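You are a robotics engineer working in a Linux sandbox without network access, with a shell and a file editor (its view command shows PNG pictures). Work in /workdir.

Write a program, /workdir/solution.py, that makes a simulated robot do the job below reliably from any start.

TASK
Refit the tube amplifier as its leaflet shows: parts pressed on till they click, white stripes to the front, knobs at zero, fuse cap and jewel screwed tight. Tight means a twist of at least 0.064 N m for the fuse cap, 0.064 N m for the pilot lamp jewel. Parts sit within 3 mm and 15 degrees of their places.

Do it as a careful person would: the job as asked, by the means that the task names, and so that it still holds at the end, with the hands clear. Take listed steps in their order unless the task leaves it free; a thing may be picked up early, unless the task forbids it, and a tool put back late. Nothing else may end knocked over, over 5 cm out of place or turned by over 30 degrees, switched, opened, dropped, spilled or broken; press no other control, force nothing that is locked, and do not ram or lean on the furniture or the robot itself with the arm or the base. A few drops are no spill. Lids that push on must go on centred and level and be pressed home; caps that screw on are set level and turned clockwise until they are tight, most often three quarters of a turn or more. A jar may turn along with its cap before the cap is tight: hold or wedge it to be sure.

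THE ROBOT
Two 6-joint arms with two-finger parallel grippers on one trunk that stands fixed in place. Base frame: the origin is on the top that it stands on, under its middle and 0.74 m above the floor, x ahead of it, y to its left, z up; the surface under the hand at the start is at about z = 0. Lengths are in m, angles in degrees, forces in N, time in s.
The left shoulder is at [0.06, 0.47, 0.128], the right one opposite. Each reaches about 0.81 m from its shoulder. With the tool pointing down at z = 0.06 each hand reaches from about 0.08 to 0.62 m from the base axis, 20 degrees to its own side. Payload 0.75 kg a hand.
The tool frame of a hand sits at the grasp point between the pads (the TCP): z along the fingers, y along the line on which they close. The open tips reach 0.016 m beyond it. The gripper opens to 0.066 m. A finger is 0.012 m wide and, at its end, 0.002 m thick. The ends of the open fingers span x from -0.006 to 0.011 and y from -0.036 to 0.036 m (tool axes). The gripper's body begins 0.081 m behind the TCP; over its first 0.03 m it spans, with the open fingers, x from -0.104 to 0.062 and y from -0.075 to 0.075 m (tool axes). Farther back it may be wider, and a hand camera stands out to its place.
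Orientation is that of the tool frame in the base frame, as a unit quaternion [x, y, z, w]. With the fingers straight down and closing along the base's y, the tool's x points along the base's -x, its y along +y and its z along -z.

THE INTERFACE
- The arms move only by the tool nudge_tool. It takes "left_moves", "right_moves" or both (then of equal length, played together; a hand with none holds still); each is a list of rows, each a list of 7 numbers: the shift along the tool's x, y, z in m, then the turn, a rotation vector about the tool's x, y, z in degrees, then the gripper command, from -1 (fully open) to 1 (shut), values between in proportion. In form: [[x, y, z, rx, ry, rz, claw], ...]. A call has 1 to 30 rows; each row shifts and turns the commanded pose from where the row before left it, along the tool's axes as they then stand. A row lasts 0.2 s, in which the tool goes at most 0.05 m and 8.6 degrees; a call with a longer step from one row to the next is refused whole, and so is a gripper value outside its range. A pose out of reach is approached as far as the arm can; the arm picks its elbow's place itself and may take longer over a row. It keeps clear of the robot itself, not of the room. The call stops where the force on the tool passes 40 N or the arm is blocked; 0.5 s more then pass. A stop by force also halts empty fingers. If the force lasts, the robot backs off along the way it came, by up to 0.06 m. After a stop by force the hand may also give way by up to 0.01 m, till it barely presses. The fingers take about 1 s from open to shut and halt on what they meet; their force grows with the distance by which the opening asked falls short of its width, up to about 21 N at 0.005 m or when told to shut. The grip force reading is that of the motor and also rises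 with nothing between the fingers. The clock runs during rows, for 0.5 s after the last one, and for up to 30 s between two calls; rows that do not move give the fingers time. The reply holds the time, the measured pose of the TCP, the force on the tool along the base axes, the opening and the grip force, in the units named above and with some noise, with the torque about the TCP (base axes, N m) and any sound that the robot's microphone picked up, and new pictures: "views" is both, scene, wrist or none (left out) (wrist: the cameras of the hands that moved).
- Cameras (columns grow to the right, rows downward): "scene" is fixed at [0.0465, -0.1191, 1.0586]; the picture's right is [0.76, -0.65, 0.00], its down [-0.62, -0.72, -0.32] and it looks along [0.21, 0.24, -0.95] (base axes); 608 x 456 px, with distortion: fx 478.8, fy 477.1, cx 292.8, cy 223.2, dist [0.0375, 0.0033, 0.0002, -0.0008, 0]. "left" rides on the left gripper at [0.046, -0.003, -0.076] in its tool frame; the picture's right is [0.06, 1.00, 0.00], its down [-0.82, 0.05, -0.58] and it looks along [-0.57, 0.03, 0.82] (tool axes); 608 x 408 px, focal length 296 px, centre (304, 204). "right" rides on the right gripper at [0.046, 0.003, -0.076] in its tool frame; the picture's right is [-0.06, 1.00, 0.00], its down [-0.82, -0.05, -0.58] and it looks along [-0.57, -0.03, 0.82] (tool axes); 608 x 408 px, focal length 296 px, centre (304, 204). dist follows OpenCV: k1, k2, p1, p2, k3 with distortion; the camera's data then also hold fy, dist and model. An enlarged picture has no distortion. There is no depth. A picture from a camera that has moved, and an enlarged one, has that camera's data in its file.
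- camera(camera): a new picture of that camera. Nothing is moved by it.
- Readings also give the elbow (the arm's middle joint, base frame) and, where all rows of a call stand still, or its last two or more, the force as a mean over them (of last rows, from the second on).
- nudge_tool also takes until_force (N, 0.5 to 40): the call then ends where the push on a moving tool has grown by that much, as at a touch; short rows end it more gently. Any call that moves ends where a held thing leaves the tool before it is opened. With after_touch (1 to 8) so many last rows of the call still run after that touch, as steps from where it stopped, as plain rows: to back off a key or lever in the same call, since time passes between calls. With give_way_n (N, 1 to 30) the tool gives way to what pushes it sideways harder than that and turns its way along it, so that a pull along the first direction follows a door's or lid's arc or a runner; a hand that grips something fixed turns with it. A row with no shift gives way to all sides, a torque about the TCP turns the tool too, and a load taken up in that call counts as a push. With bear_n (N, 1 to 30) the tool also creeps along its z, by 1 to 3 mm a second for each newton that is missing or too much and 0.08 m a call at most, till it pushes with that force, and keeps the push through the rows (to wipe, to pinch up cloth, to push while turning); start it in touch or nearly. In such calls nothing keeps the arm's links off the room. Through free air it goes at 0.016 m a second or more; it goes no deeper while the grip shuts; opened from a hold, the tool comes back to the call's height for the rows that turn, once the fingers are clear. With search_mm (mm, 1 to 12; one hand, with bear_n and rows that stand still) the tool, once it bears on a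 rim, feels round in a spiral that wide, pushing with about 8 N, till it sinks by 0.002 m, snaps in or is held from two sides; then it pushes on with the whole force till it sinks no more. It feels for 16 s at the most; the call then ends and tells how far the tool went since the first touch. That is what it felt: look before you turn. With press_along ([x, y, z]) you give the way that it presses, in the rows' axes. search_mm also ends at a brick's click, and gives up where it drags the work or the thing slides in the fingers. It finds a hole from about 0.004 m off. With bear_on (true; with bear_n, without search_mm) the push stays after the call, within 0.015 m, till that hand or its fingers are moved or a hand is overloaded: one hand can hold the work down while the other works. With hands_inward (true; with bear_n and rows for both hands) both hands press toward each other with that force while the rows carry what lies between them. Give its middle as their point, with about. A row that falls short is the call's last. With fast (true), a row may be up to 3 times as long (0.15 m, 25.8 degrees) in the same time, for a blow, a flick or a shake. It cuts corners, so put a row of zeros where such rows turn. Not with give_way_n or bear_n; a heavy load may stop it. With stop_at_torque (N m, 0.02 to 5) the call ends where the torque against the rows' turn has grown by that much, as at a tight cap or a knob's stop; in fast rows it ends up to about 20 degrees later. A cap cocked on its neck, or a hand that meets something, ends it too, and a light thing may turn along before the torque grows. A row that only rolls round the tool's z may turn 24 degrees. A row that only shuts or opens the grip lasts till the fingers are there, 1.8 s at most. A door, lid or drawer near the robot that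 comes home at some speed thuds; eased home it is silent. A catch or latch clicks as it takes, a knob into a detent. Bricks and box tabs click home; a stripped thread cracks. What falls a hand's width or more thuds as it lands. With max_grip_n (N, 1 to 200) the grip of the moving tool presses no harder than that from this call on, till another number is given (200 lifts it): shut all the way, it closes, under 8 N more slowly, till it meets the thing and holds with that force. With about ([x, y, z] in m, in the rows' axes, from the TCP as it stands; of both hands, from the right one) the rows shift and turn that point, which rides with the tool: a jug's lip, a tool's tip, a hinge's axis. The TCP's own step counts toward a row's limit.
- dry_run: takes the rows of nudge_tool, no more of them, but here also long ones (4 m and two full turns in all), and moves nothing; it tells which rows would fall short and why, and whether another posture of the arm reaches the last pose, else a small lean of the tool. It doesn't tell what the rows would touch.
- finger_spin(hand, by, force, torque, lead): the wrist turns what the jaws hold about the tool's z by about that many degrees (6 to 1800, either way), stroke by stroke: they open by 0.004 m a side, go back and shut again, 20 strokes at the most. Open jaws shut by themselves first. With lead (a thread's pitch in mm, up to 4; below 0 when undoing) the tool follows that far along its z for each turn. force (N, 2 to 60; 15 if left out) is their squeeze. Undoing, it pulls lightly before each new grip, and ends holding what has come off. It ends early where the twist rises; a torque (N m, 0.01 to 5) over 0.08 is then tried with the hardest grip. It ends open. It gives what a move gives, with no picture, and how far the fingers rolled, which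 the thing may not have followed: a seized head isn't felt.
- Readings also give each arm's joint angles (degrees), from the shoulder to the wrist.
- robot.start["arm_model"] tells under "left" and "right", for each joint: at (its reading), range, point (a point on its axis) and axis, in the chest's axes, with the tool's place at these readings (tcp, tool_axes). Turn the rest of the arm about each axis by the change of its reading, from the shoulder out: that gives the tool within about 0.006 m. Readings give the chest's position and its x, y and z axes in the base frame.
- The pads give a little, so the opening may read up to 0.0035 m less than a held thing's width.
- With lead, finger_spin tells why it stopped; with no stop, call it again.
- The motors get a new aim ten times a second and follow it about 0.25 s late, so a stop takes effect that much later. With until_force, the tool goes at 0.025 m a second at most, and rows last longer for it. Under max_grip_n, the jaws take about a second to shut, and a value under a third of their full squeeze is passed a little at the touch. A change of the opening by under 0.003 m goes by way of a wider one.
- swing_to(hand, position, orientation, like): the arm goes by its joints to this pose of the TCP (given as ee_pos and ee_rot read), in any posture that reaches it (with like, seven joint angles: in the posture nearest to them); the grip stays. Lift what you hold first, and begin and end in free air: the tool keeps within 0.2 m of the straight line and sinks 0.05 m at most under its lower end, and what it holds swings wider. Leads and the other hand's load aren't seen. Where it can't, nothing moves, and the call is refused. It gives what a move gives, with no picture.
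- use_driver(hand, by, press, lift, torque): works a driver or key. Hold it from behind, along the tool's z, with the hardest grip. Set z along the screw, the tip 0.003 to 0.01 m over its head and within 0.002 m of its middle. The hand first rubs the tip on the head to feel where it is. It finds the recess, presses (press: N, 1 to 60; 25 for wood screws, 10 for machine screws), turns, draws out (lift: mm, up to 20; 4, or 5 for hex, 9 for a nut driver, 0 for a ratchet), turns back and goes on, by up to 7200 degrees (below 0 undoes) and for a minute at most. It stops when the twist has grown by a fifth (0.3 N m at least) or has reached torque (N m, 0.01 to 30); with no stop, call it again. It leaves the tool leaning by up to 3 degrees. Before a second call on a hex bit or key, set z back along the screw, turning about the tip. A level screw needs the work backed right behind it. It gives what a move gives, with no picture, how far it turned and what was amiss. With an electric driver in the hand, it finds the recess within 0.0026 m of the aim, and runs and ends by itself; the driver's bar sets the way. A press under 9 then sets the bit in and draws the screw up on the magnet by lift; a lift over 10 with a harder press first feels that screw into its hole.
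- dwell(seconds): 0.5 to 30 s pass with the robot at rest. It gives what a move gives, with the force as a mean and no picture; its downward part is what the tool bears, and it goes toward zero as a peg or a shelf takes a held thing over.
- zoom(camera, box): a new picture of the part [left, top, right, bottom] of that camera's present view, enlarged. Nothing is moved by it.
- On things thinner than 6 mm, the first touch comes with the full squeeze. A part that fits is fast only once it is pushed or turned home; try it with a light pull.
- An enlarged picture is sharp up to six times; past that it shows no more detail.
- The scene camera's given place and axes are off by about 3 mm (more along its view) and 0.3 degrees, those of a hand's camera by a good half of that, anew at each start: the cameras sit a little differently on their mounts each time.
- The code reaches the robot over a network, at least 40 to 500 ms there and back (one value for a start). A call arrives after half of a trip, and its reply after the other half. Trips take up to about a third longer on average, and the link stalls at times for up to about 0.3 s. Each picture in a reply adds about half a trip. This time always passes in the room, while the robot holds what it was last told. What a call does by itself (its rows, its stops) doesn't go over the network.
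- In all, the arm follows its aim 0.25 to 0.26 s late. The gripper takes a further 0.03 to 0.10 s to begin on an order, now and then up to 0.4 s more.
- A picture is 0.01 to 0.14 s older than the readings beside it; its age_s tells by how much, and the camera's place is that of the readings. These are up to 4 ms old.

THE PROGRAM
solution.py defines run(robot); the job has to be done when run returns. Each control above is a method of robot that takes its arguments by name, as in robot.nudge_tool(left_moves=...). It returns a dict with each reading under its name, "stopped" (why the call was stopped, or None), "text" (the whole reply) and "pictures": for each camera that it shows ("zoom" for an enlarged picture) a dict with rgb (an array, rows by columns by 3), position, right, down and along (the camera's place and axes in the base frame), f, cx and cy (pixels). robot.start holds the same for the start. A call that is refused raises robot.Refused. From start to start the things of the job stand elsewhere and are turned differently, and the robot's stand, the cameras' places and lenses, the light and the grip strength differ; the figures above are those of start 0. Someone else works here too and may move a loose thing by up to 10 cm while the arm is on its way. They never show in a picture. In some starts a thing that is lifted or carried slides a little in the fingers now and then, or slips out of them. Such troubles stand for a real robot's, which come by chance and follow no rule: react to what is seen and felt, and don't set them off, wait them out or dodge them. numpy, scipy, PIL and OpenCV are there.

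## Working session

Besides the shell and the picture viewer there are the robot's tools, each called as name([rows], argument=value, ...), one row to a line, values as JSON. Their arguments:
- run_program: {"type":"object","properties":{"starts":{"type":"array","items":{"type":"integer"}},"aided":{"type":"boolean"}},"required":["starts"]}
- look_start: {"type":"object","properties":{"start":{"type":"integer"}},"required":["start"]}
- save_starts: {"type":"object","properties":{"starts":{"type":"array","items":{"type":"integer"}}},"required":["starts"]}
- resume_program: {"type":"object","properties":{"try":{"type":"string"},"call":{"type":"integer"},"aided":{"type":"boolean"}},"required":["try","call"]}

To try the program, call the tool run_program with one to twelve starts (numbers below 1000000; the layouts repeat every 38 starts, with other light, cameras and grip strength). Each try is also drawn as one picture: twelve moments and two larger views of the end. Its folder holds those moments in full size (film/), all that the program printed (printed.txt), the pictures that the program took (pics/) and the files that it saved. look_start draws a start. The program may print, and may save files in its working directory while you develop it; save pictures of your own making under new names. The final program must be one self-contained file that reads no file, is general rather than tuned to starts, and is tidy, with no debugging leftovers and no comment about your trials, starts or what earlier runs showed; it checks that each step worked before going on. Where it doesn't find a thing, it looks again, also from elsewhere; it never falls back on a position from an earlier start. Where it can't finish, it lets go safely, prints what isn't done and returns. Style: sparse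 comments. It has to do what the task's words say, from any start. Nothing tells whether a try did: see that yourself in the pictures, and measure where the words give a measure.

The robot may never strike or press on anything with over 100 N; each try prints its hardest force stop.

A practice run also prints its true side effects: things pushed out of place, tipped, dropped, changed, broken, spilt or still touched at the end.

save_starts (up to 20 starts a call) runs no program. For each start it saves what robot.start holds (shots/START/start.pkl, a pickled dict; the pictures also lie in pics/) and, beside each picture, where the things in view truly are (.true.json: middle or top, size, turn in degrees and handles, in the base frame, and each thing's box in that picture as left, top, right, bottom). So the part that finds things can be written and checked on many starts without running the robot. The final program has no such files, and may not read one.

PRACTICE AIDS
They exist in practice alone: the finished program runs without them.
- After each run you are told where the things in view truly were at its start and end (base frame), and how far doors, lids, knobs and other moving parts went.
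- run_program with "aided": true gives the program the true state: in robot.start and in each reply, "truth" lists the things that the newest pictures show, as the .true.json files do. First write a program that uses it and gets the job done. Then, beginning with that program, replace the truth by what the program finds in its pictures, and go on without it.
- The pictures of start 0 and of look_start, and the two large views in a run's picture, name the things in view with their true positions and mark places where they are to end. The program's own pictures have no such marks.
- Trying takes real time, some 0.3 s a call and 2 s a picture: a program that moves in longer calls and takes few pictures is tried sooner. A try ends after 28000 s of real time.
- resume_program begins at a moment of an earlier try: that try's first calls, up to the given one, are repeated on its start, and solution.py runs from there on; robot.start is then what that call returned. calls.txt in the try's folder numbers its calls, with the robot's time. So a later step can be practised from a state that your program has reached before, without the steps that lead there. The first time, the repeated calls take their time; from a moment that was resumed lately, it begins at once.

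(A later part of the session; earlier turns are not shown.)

View /tmp/ends.png

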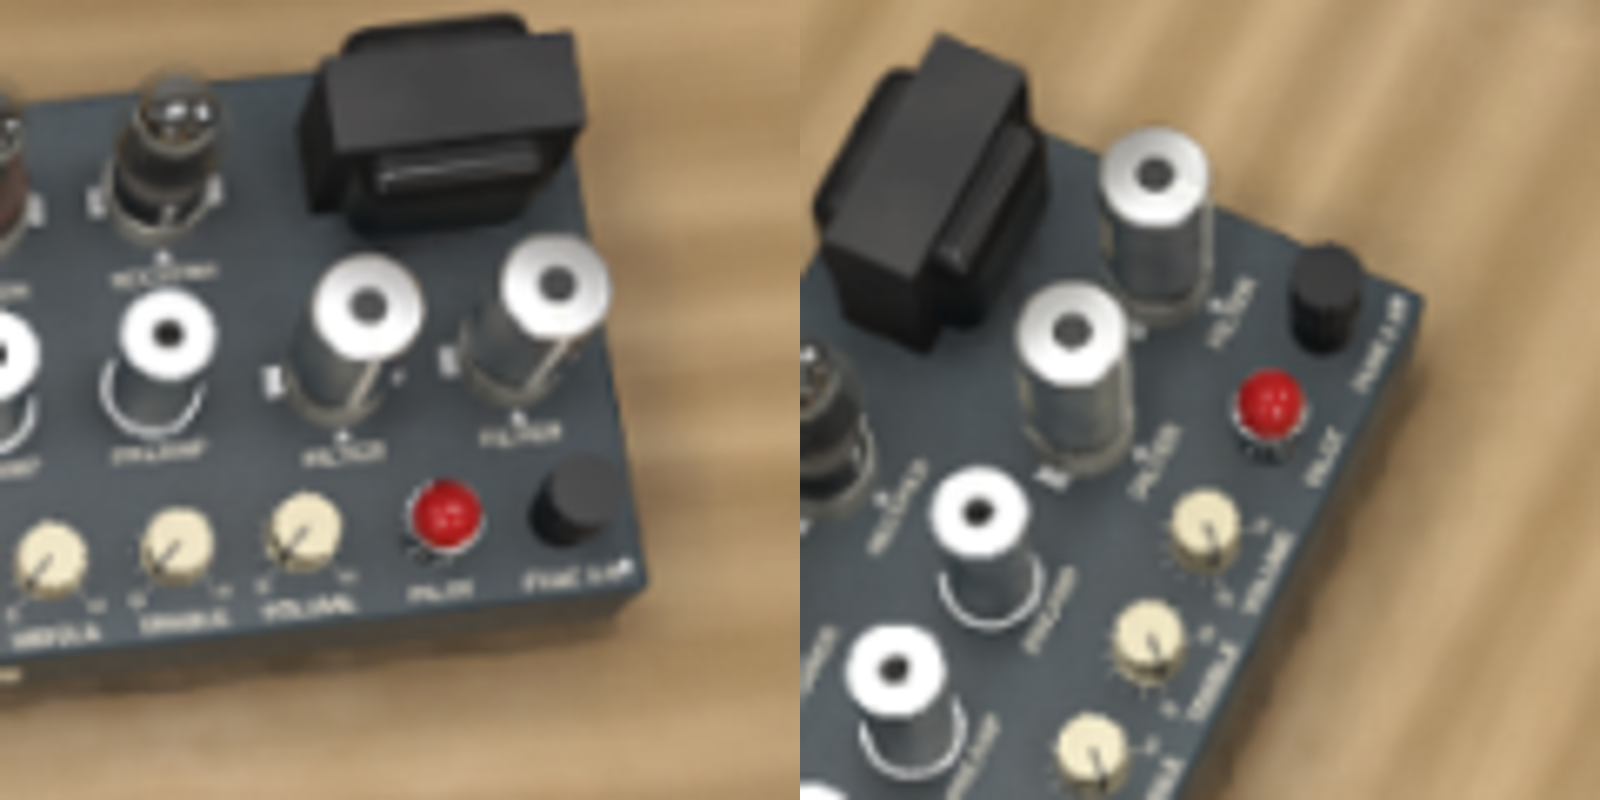

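View /tmp/z334.png

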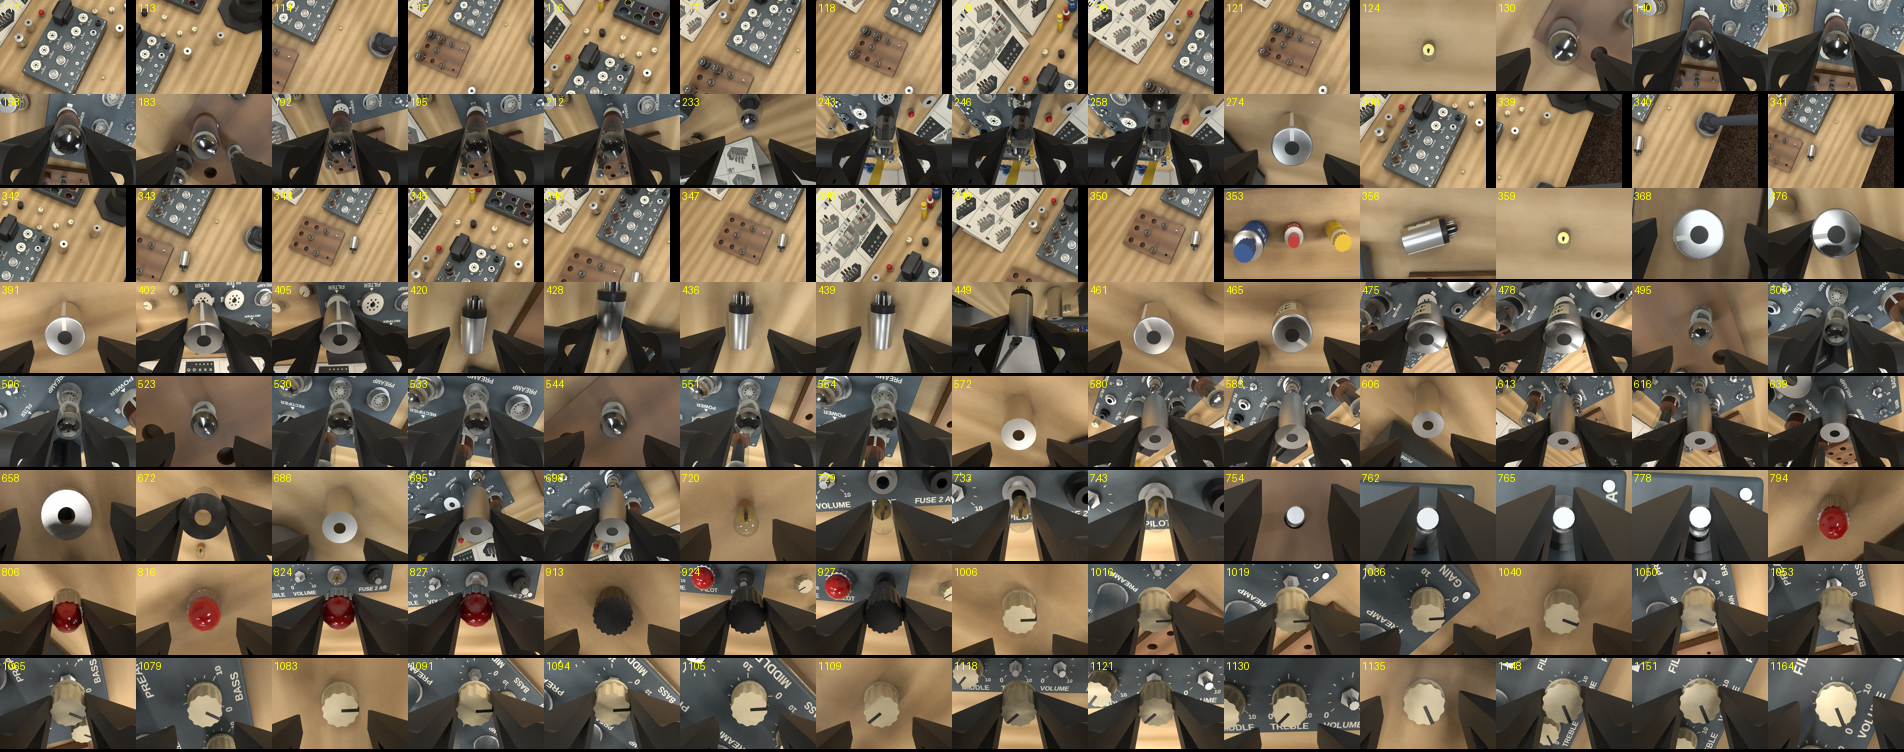

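View /tmp/z304.png

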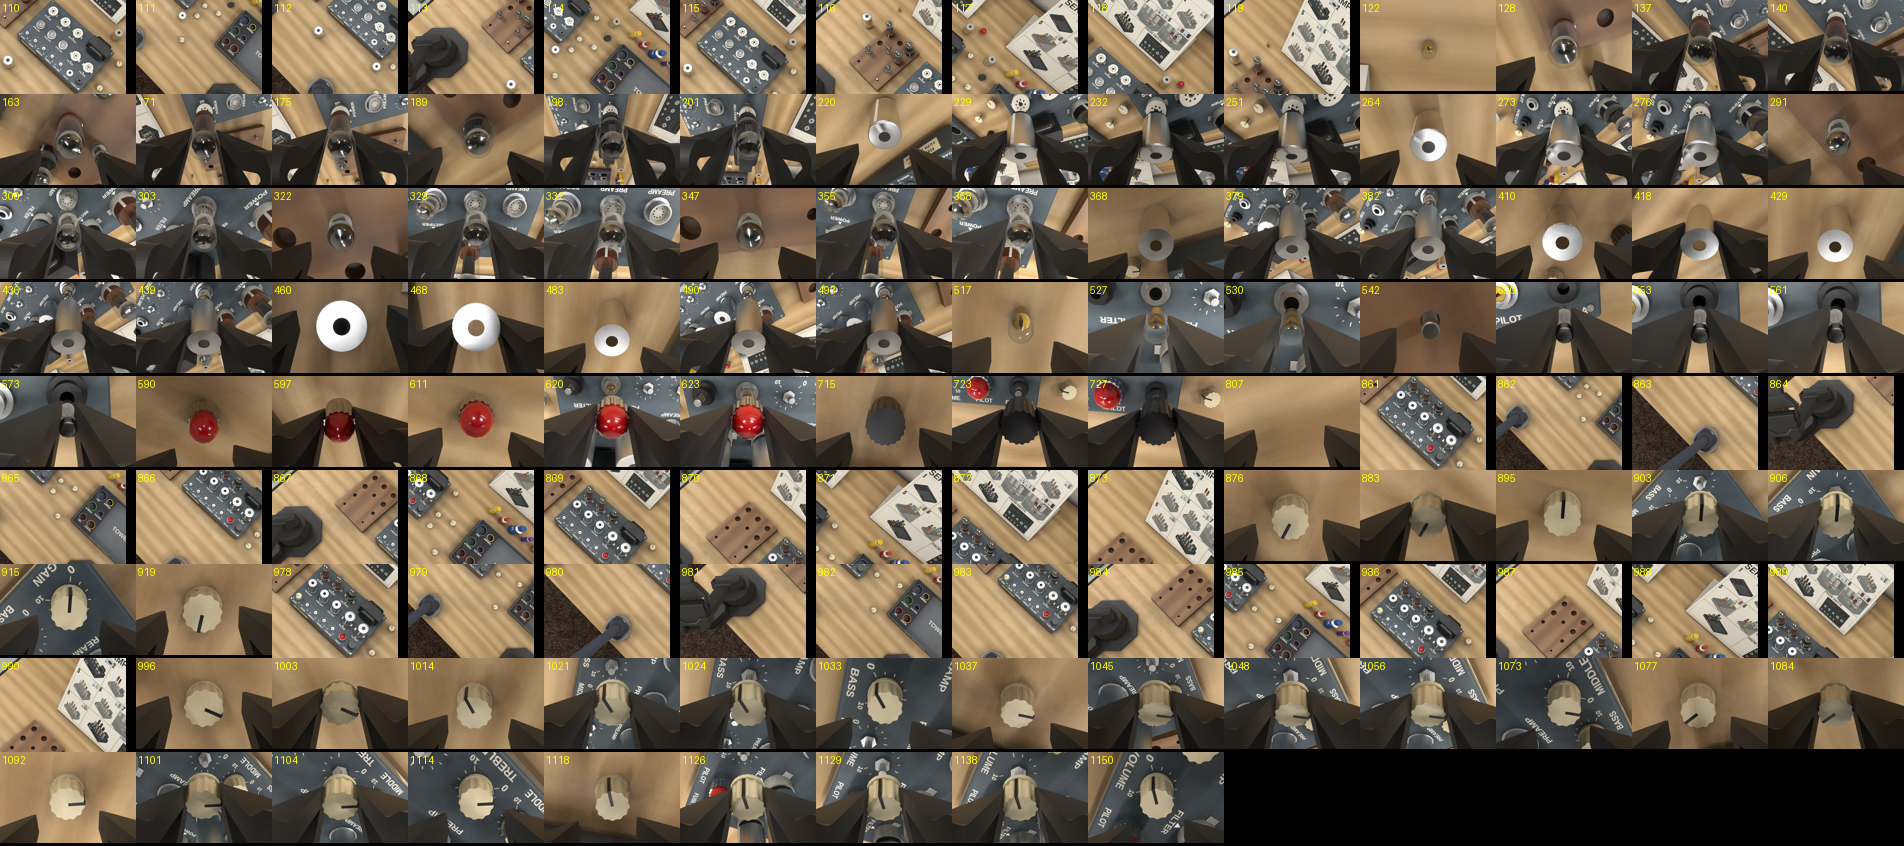

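View /tmp/z309.png

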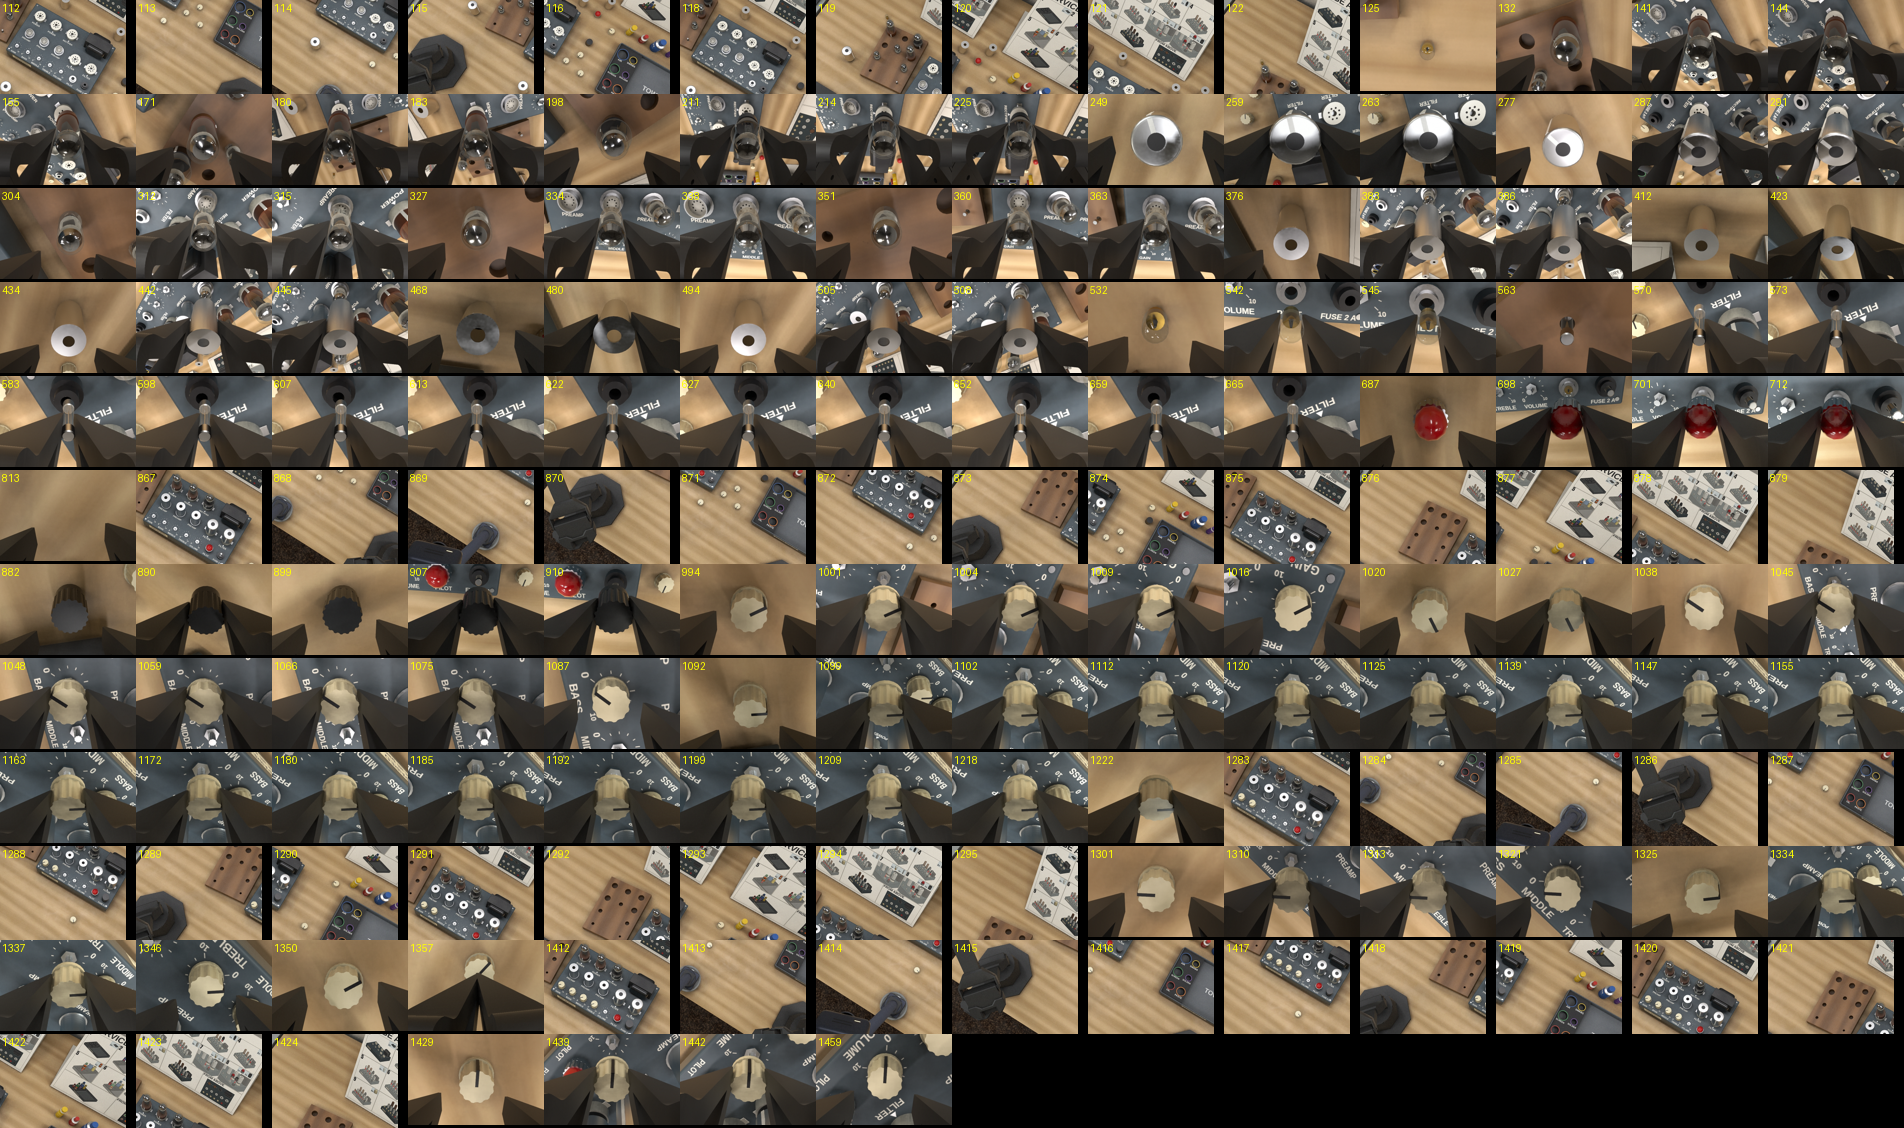

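View /tmp/z323.png

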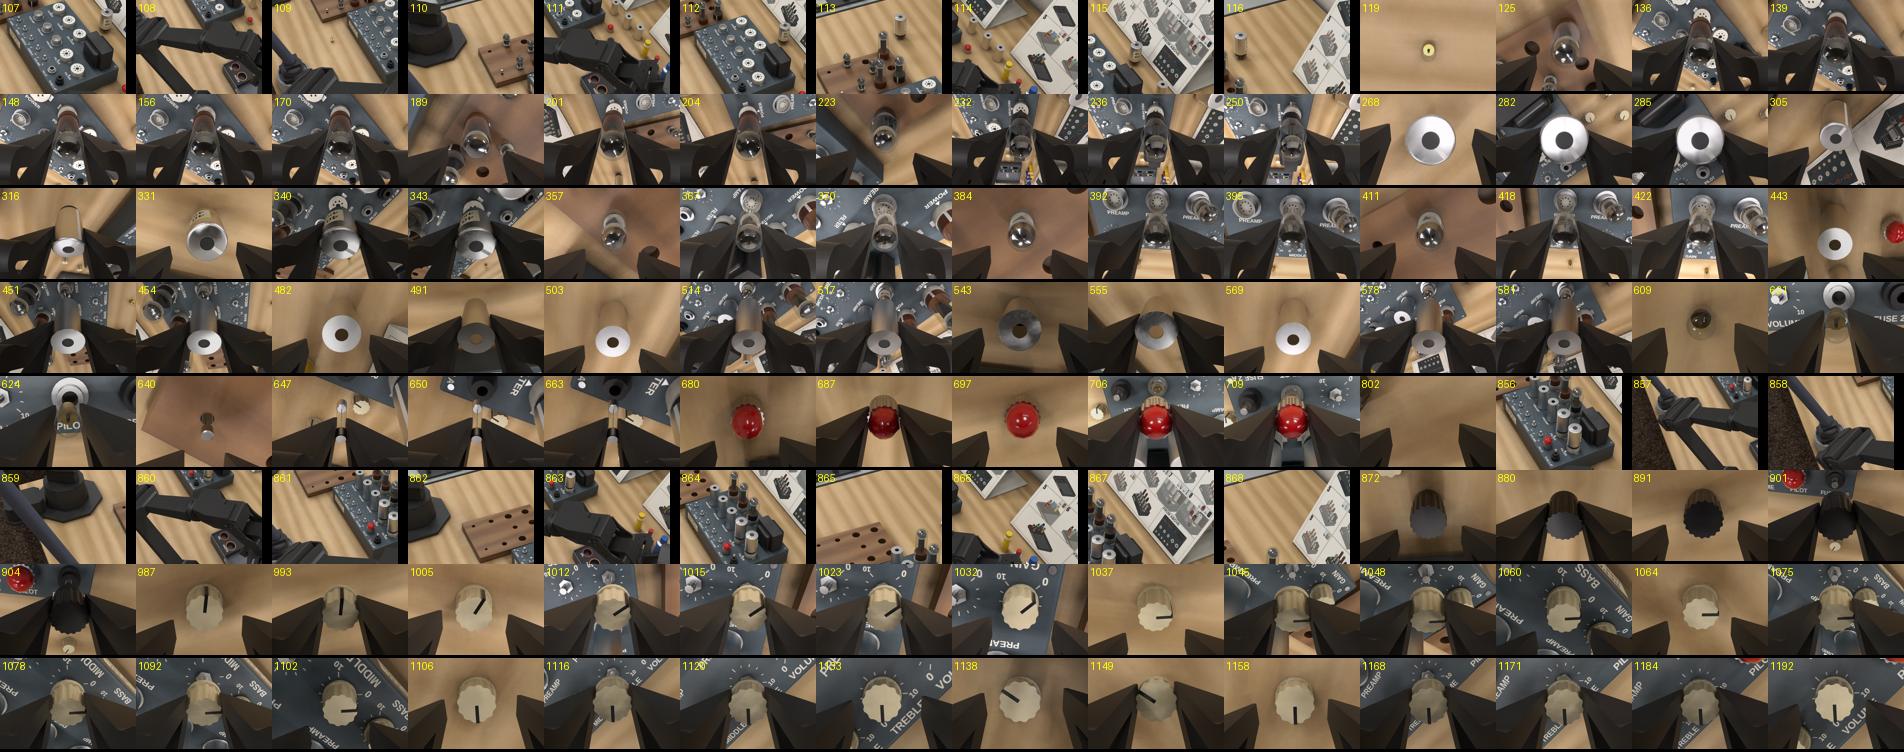

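View /tmp/z335.png

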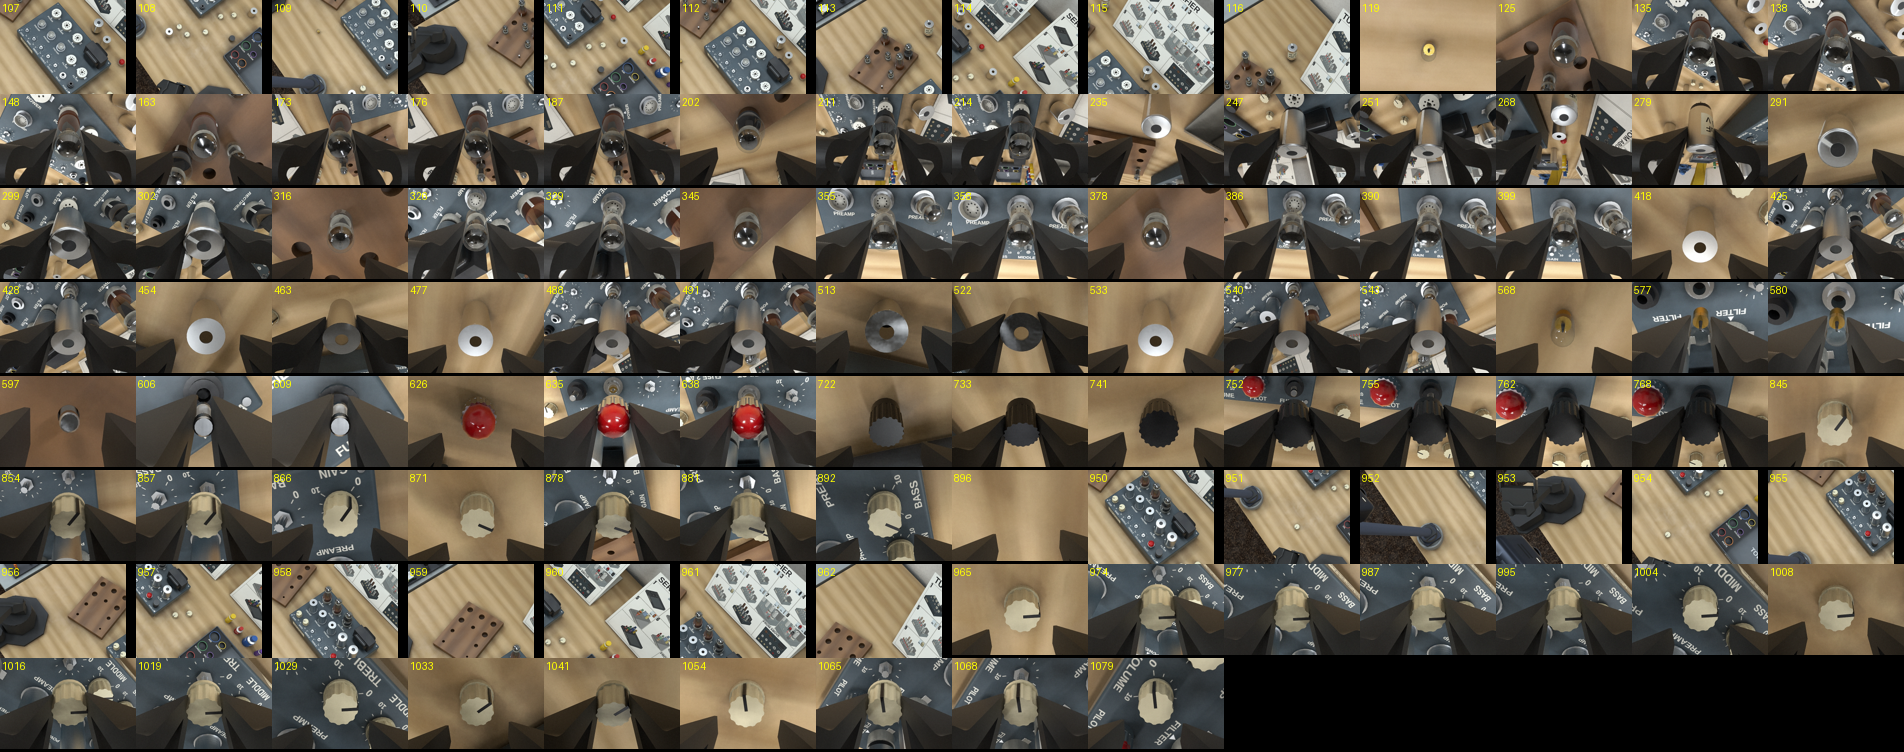

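View /tmp/z324.png

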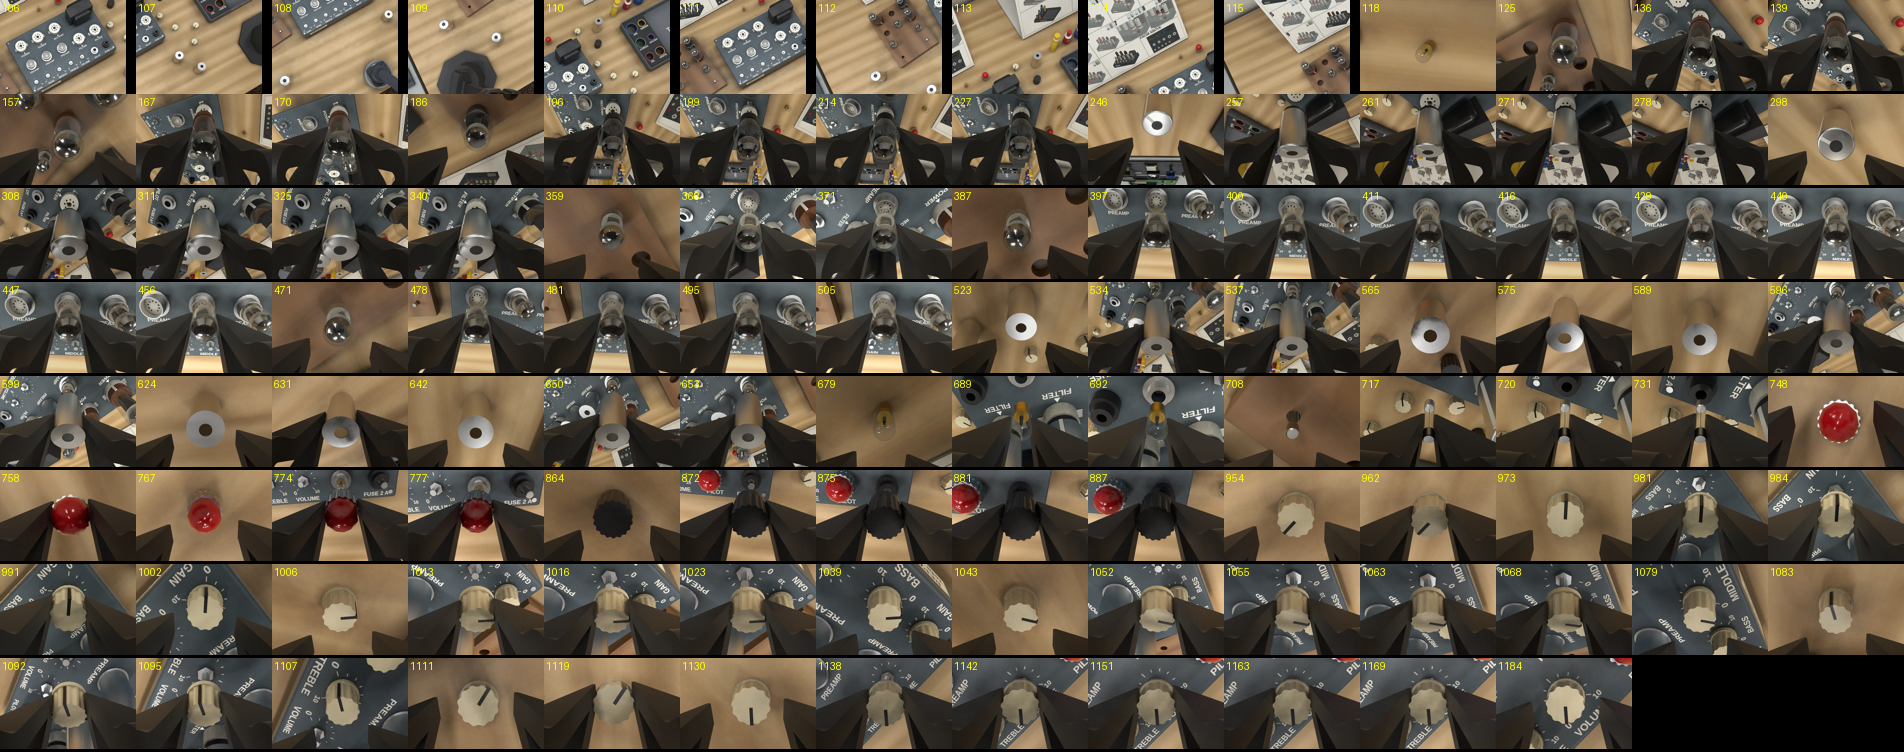

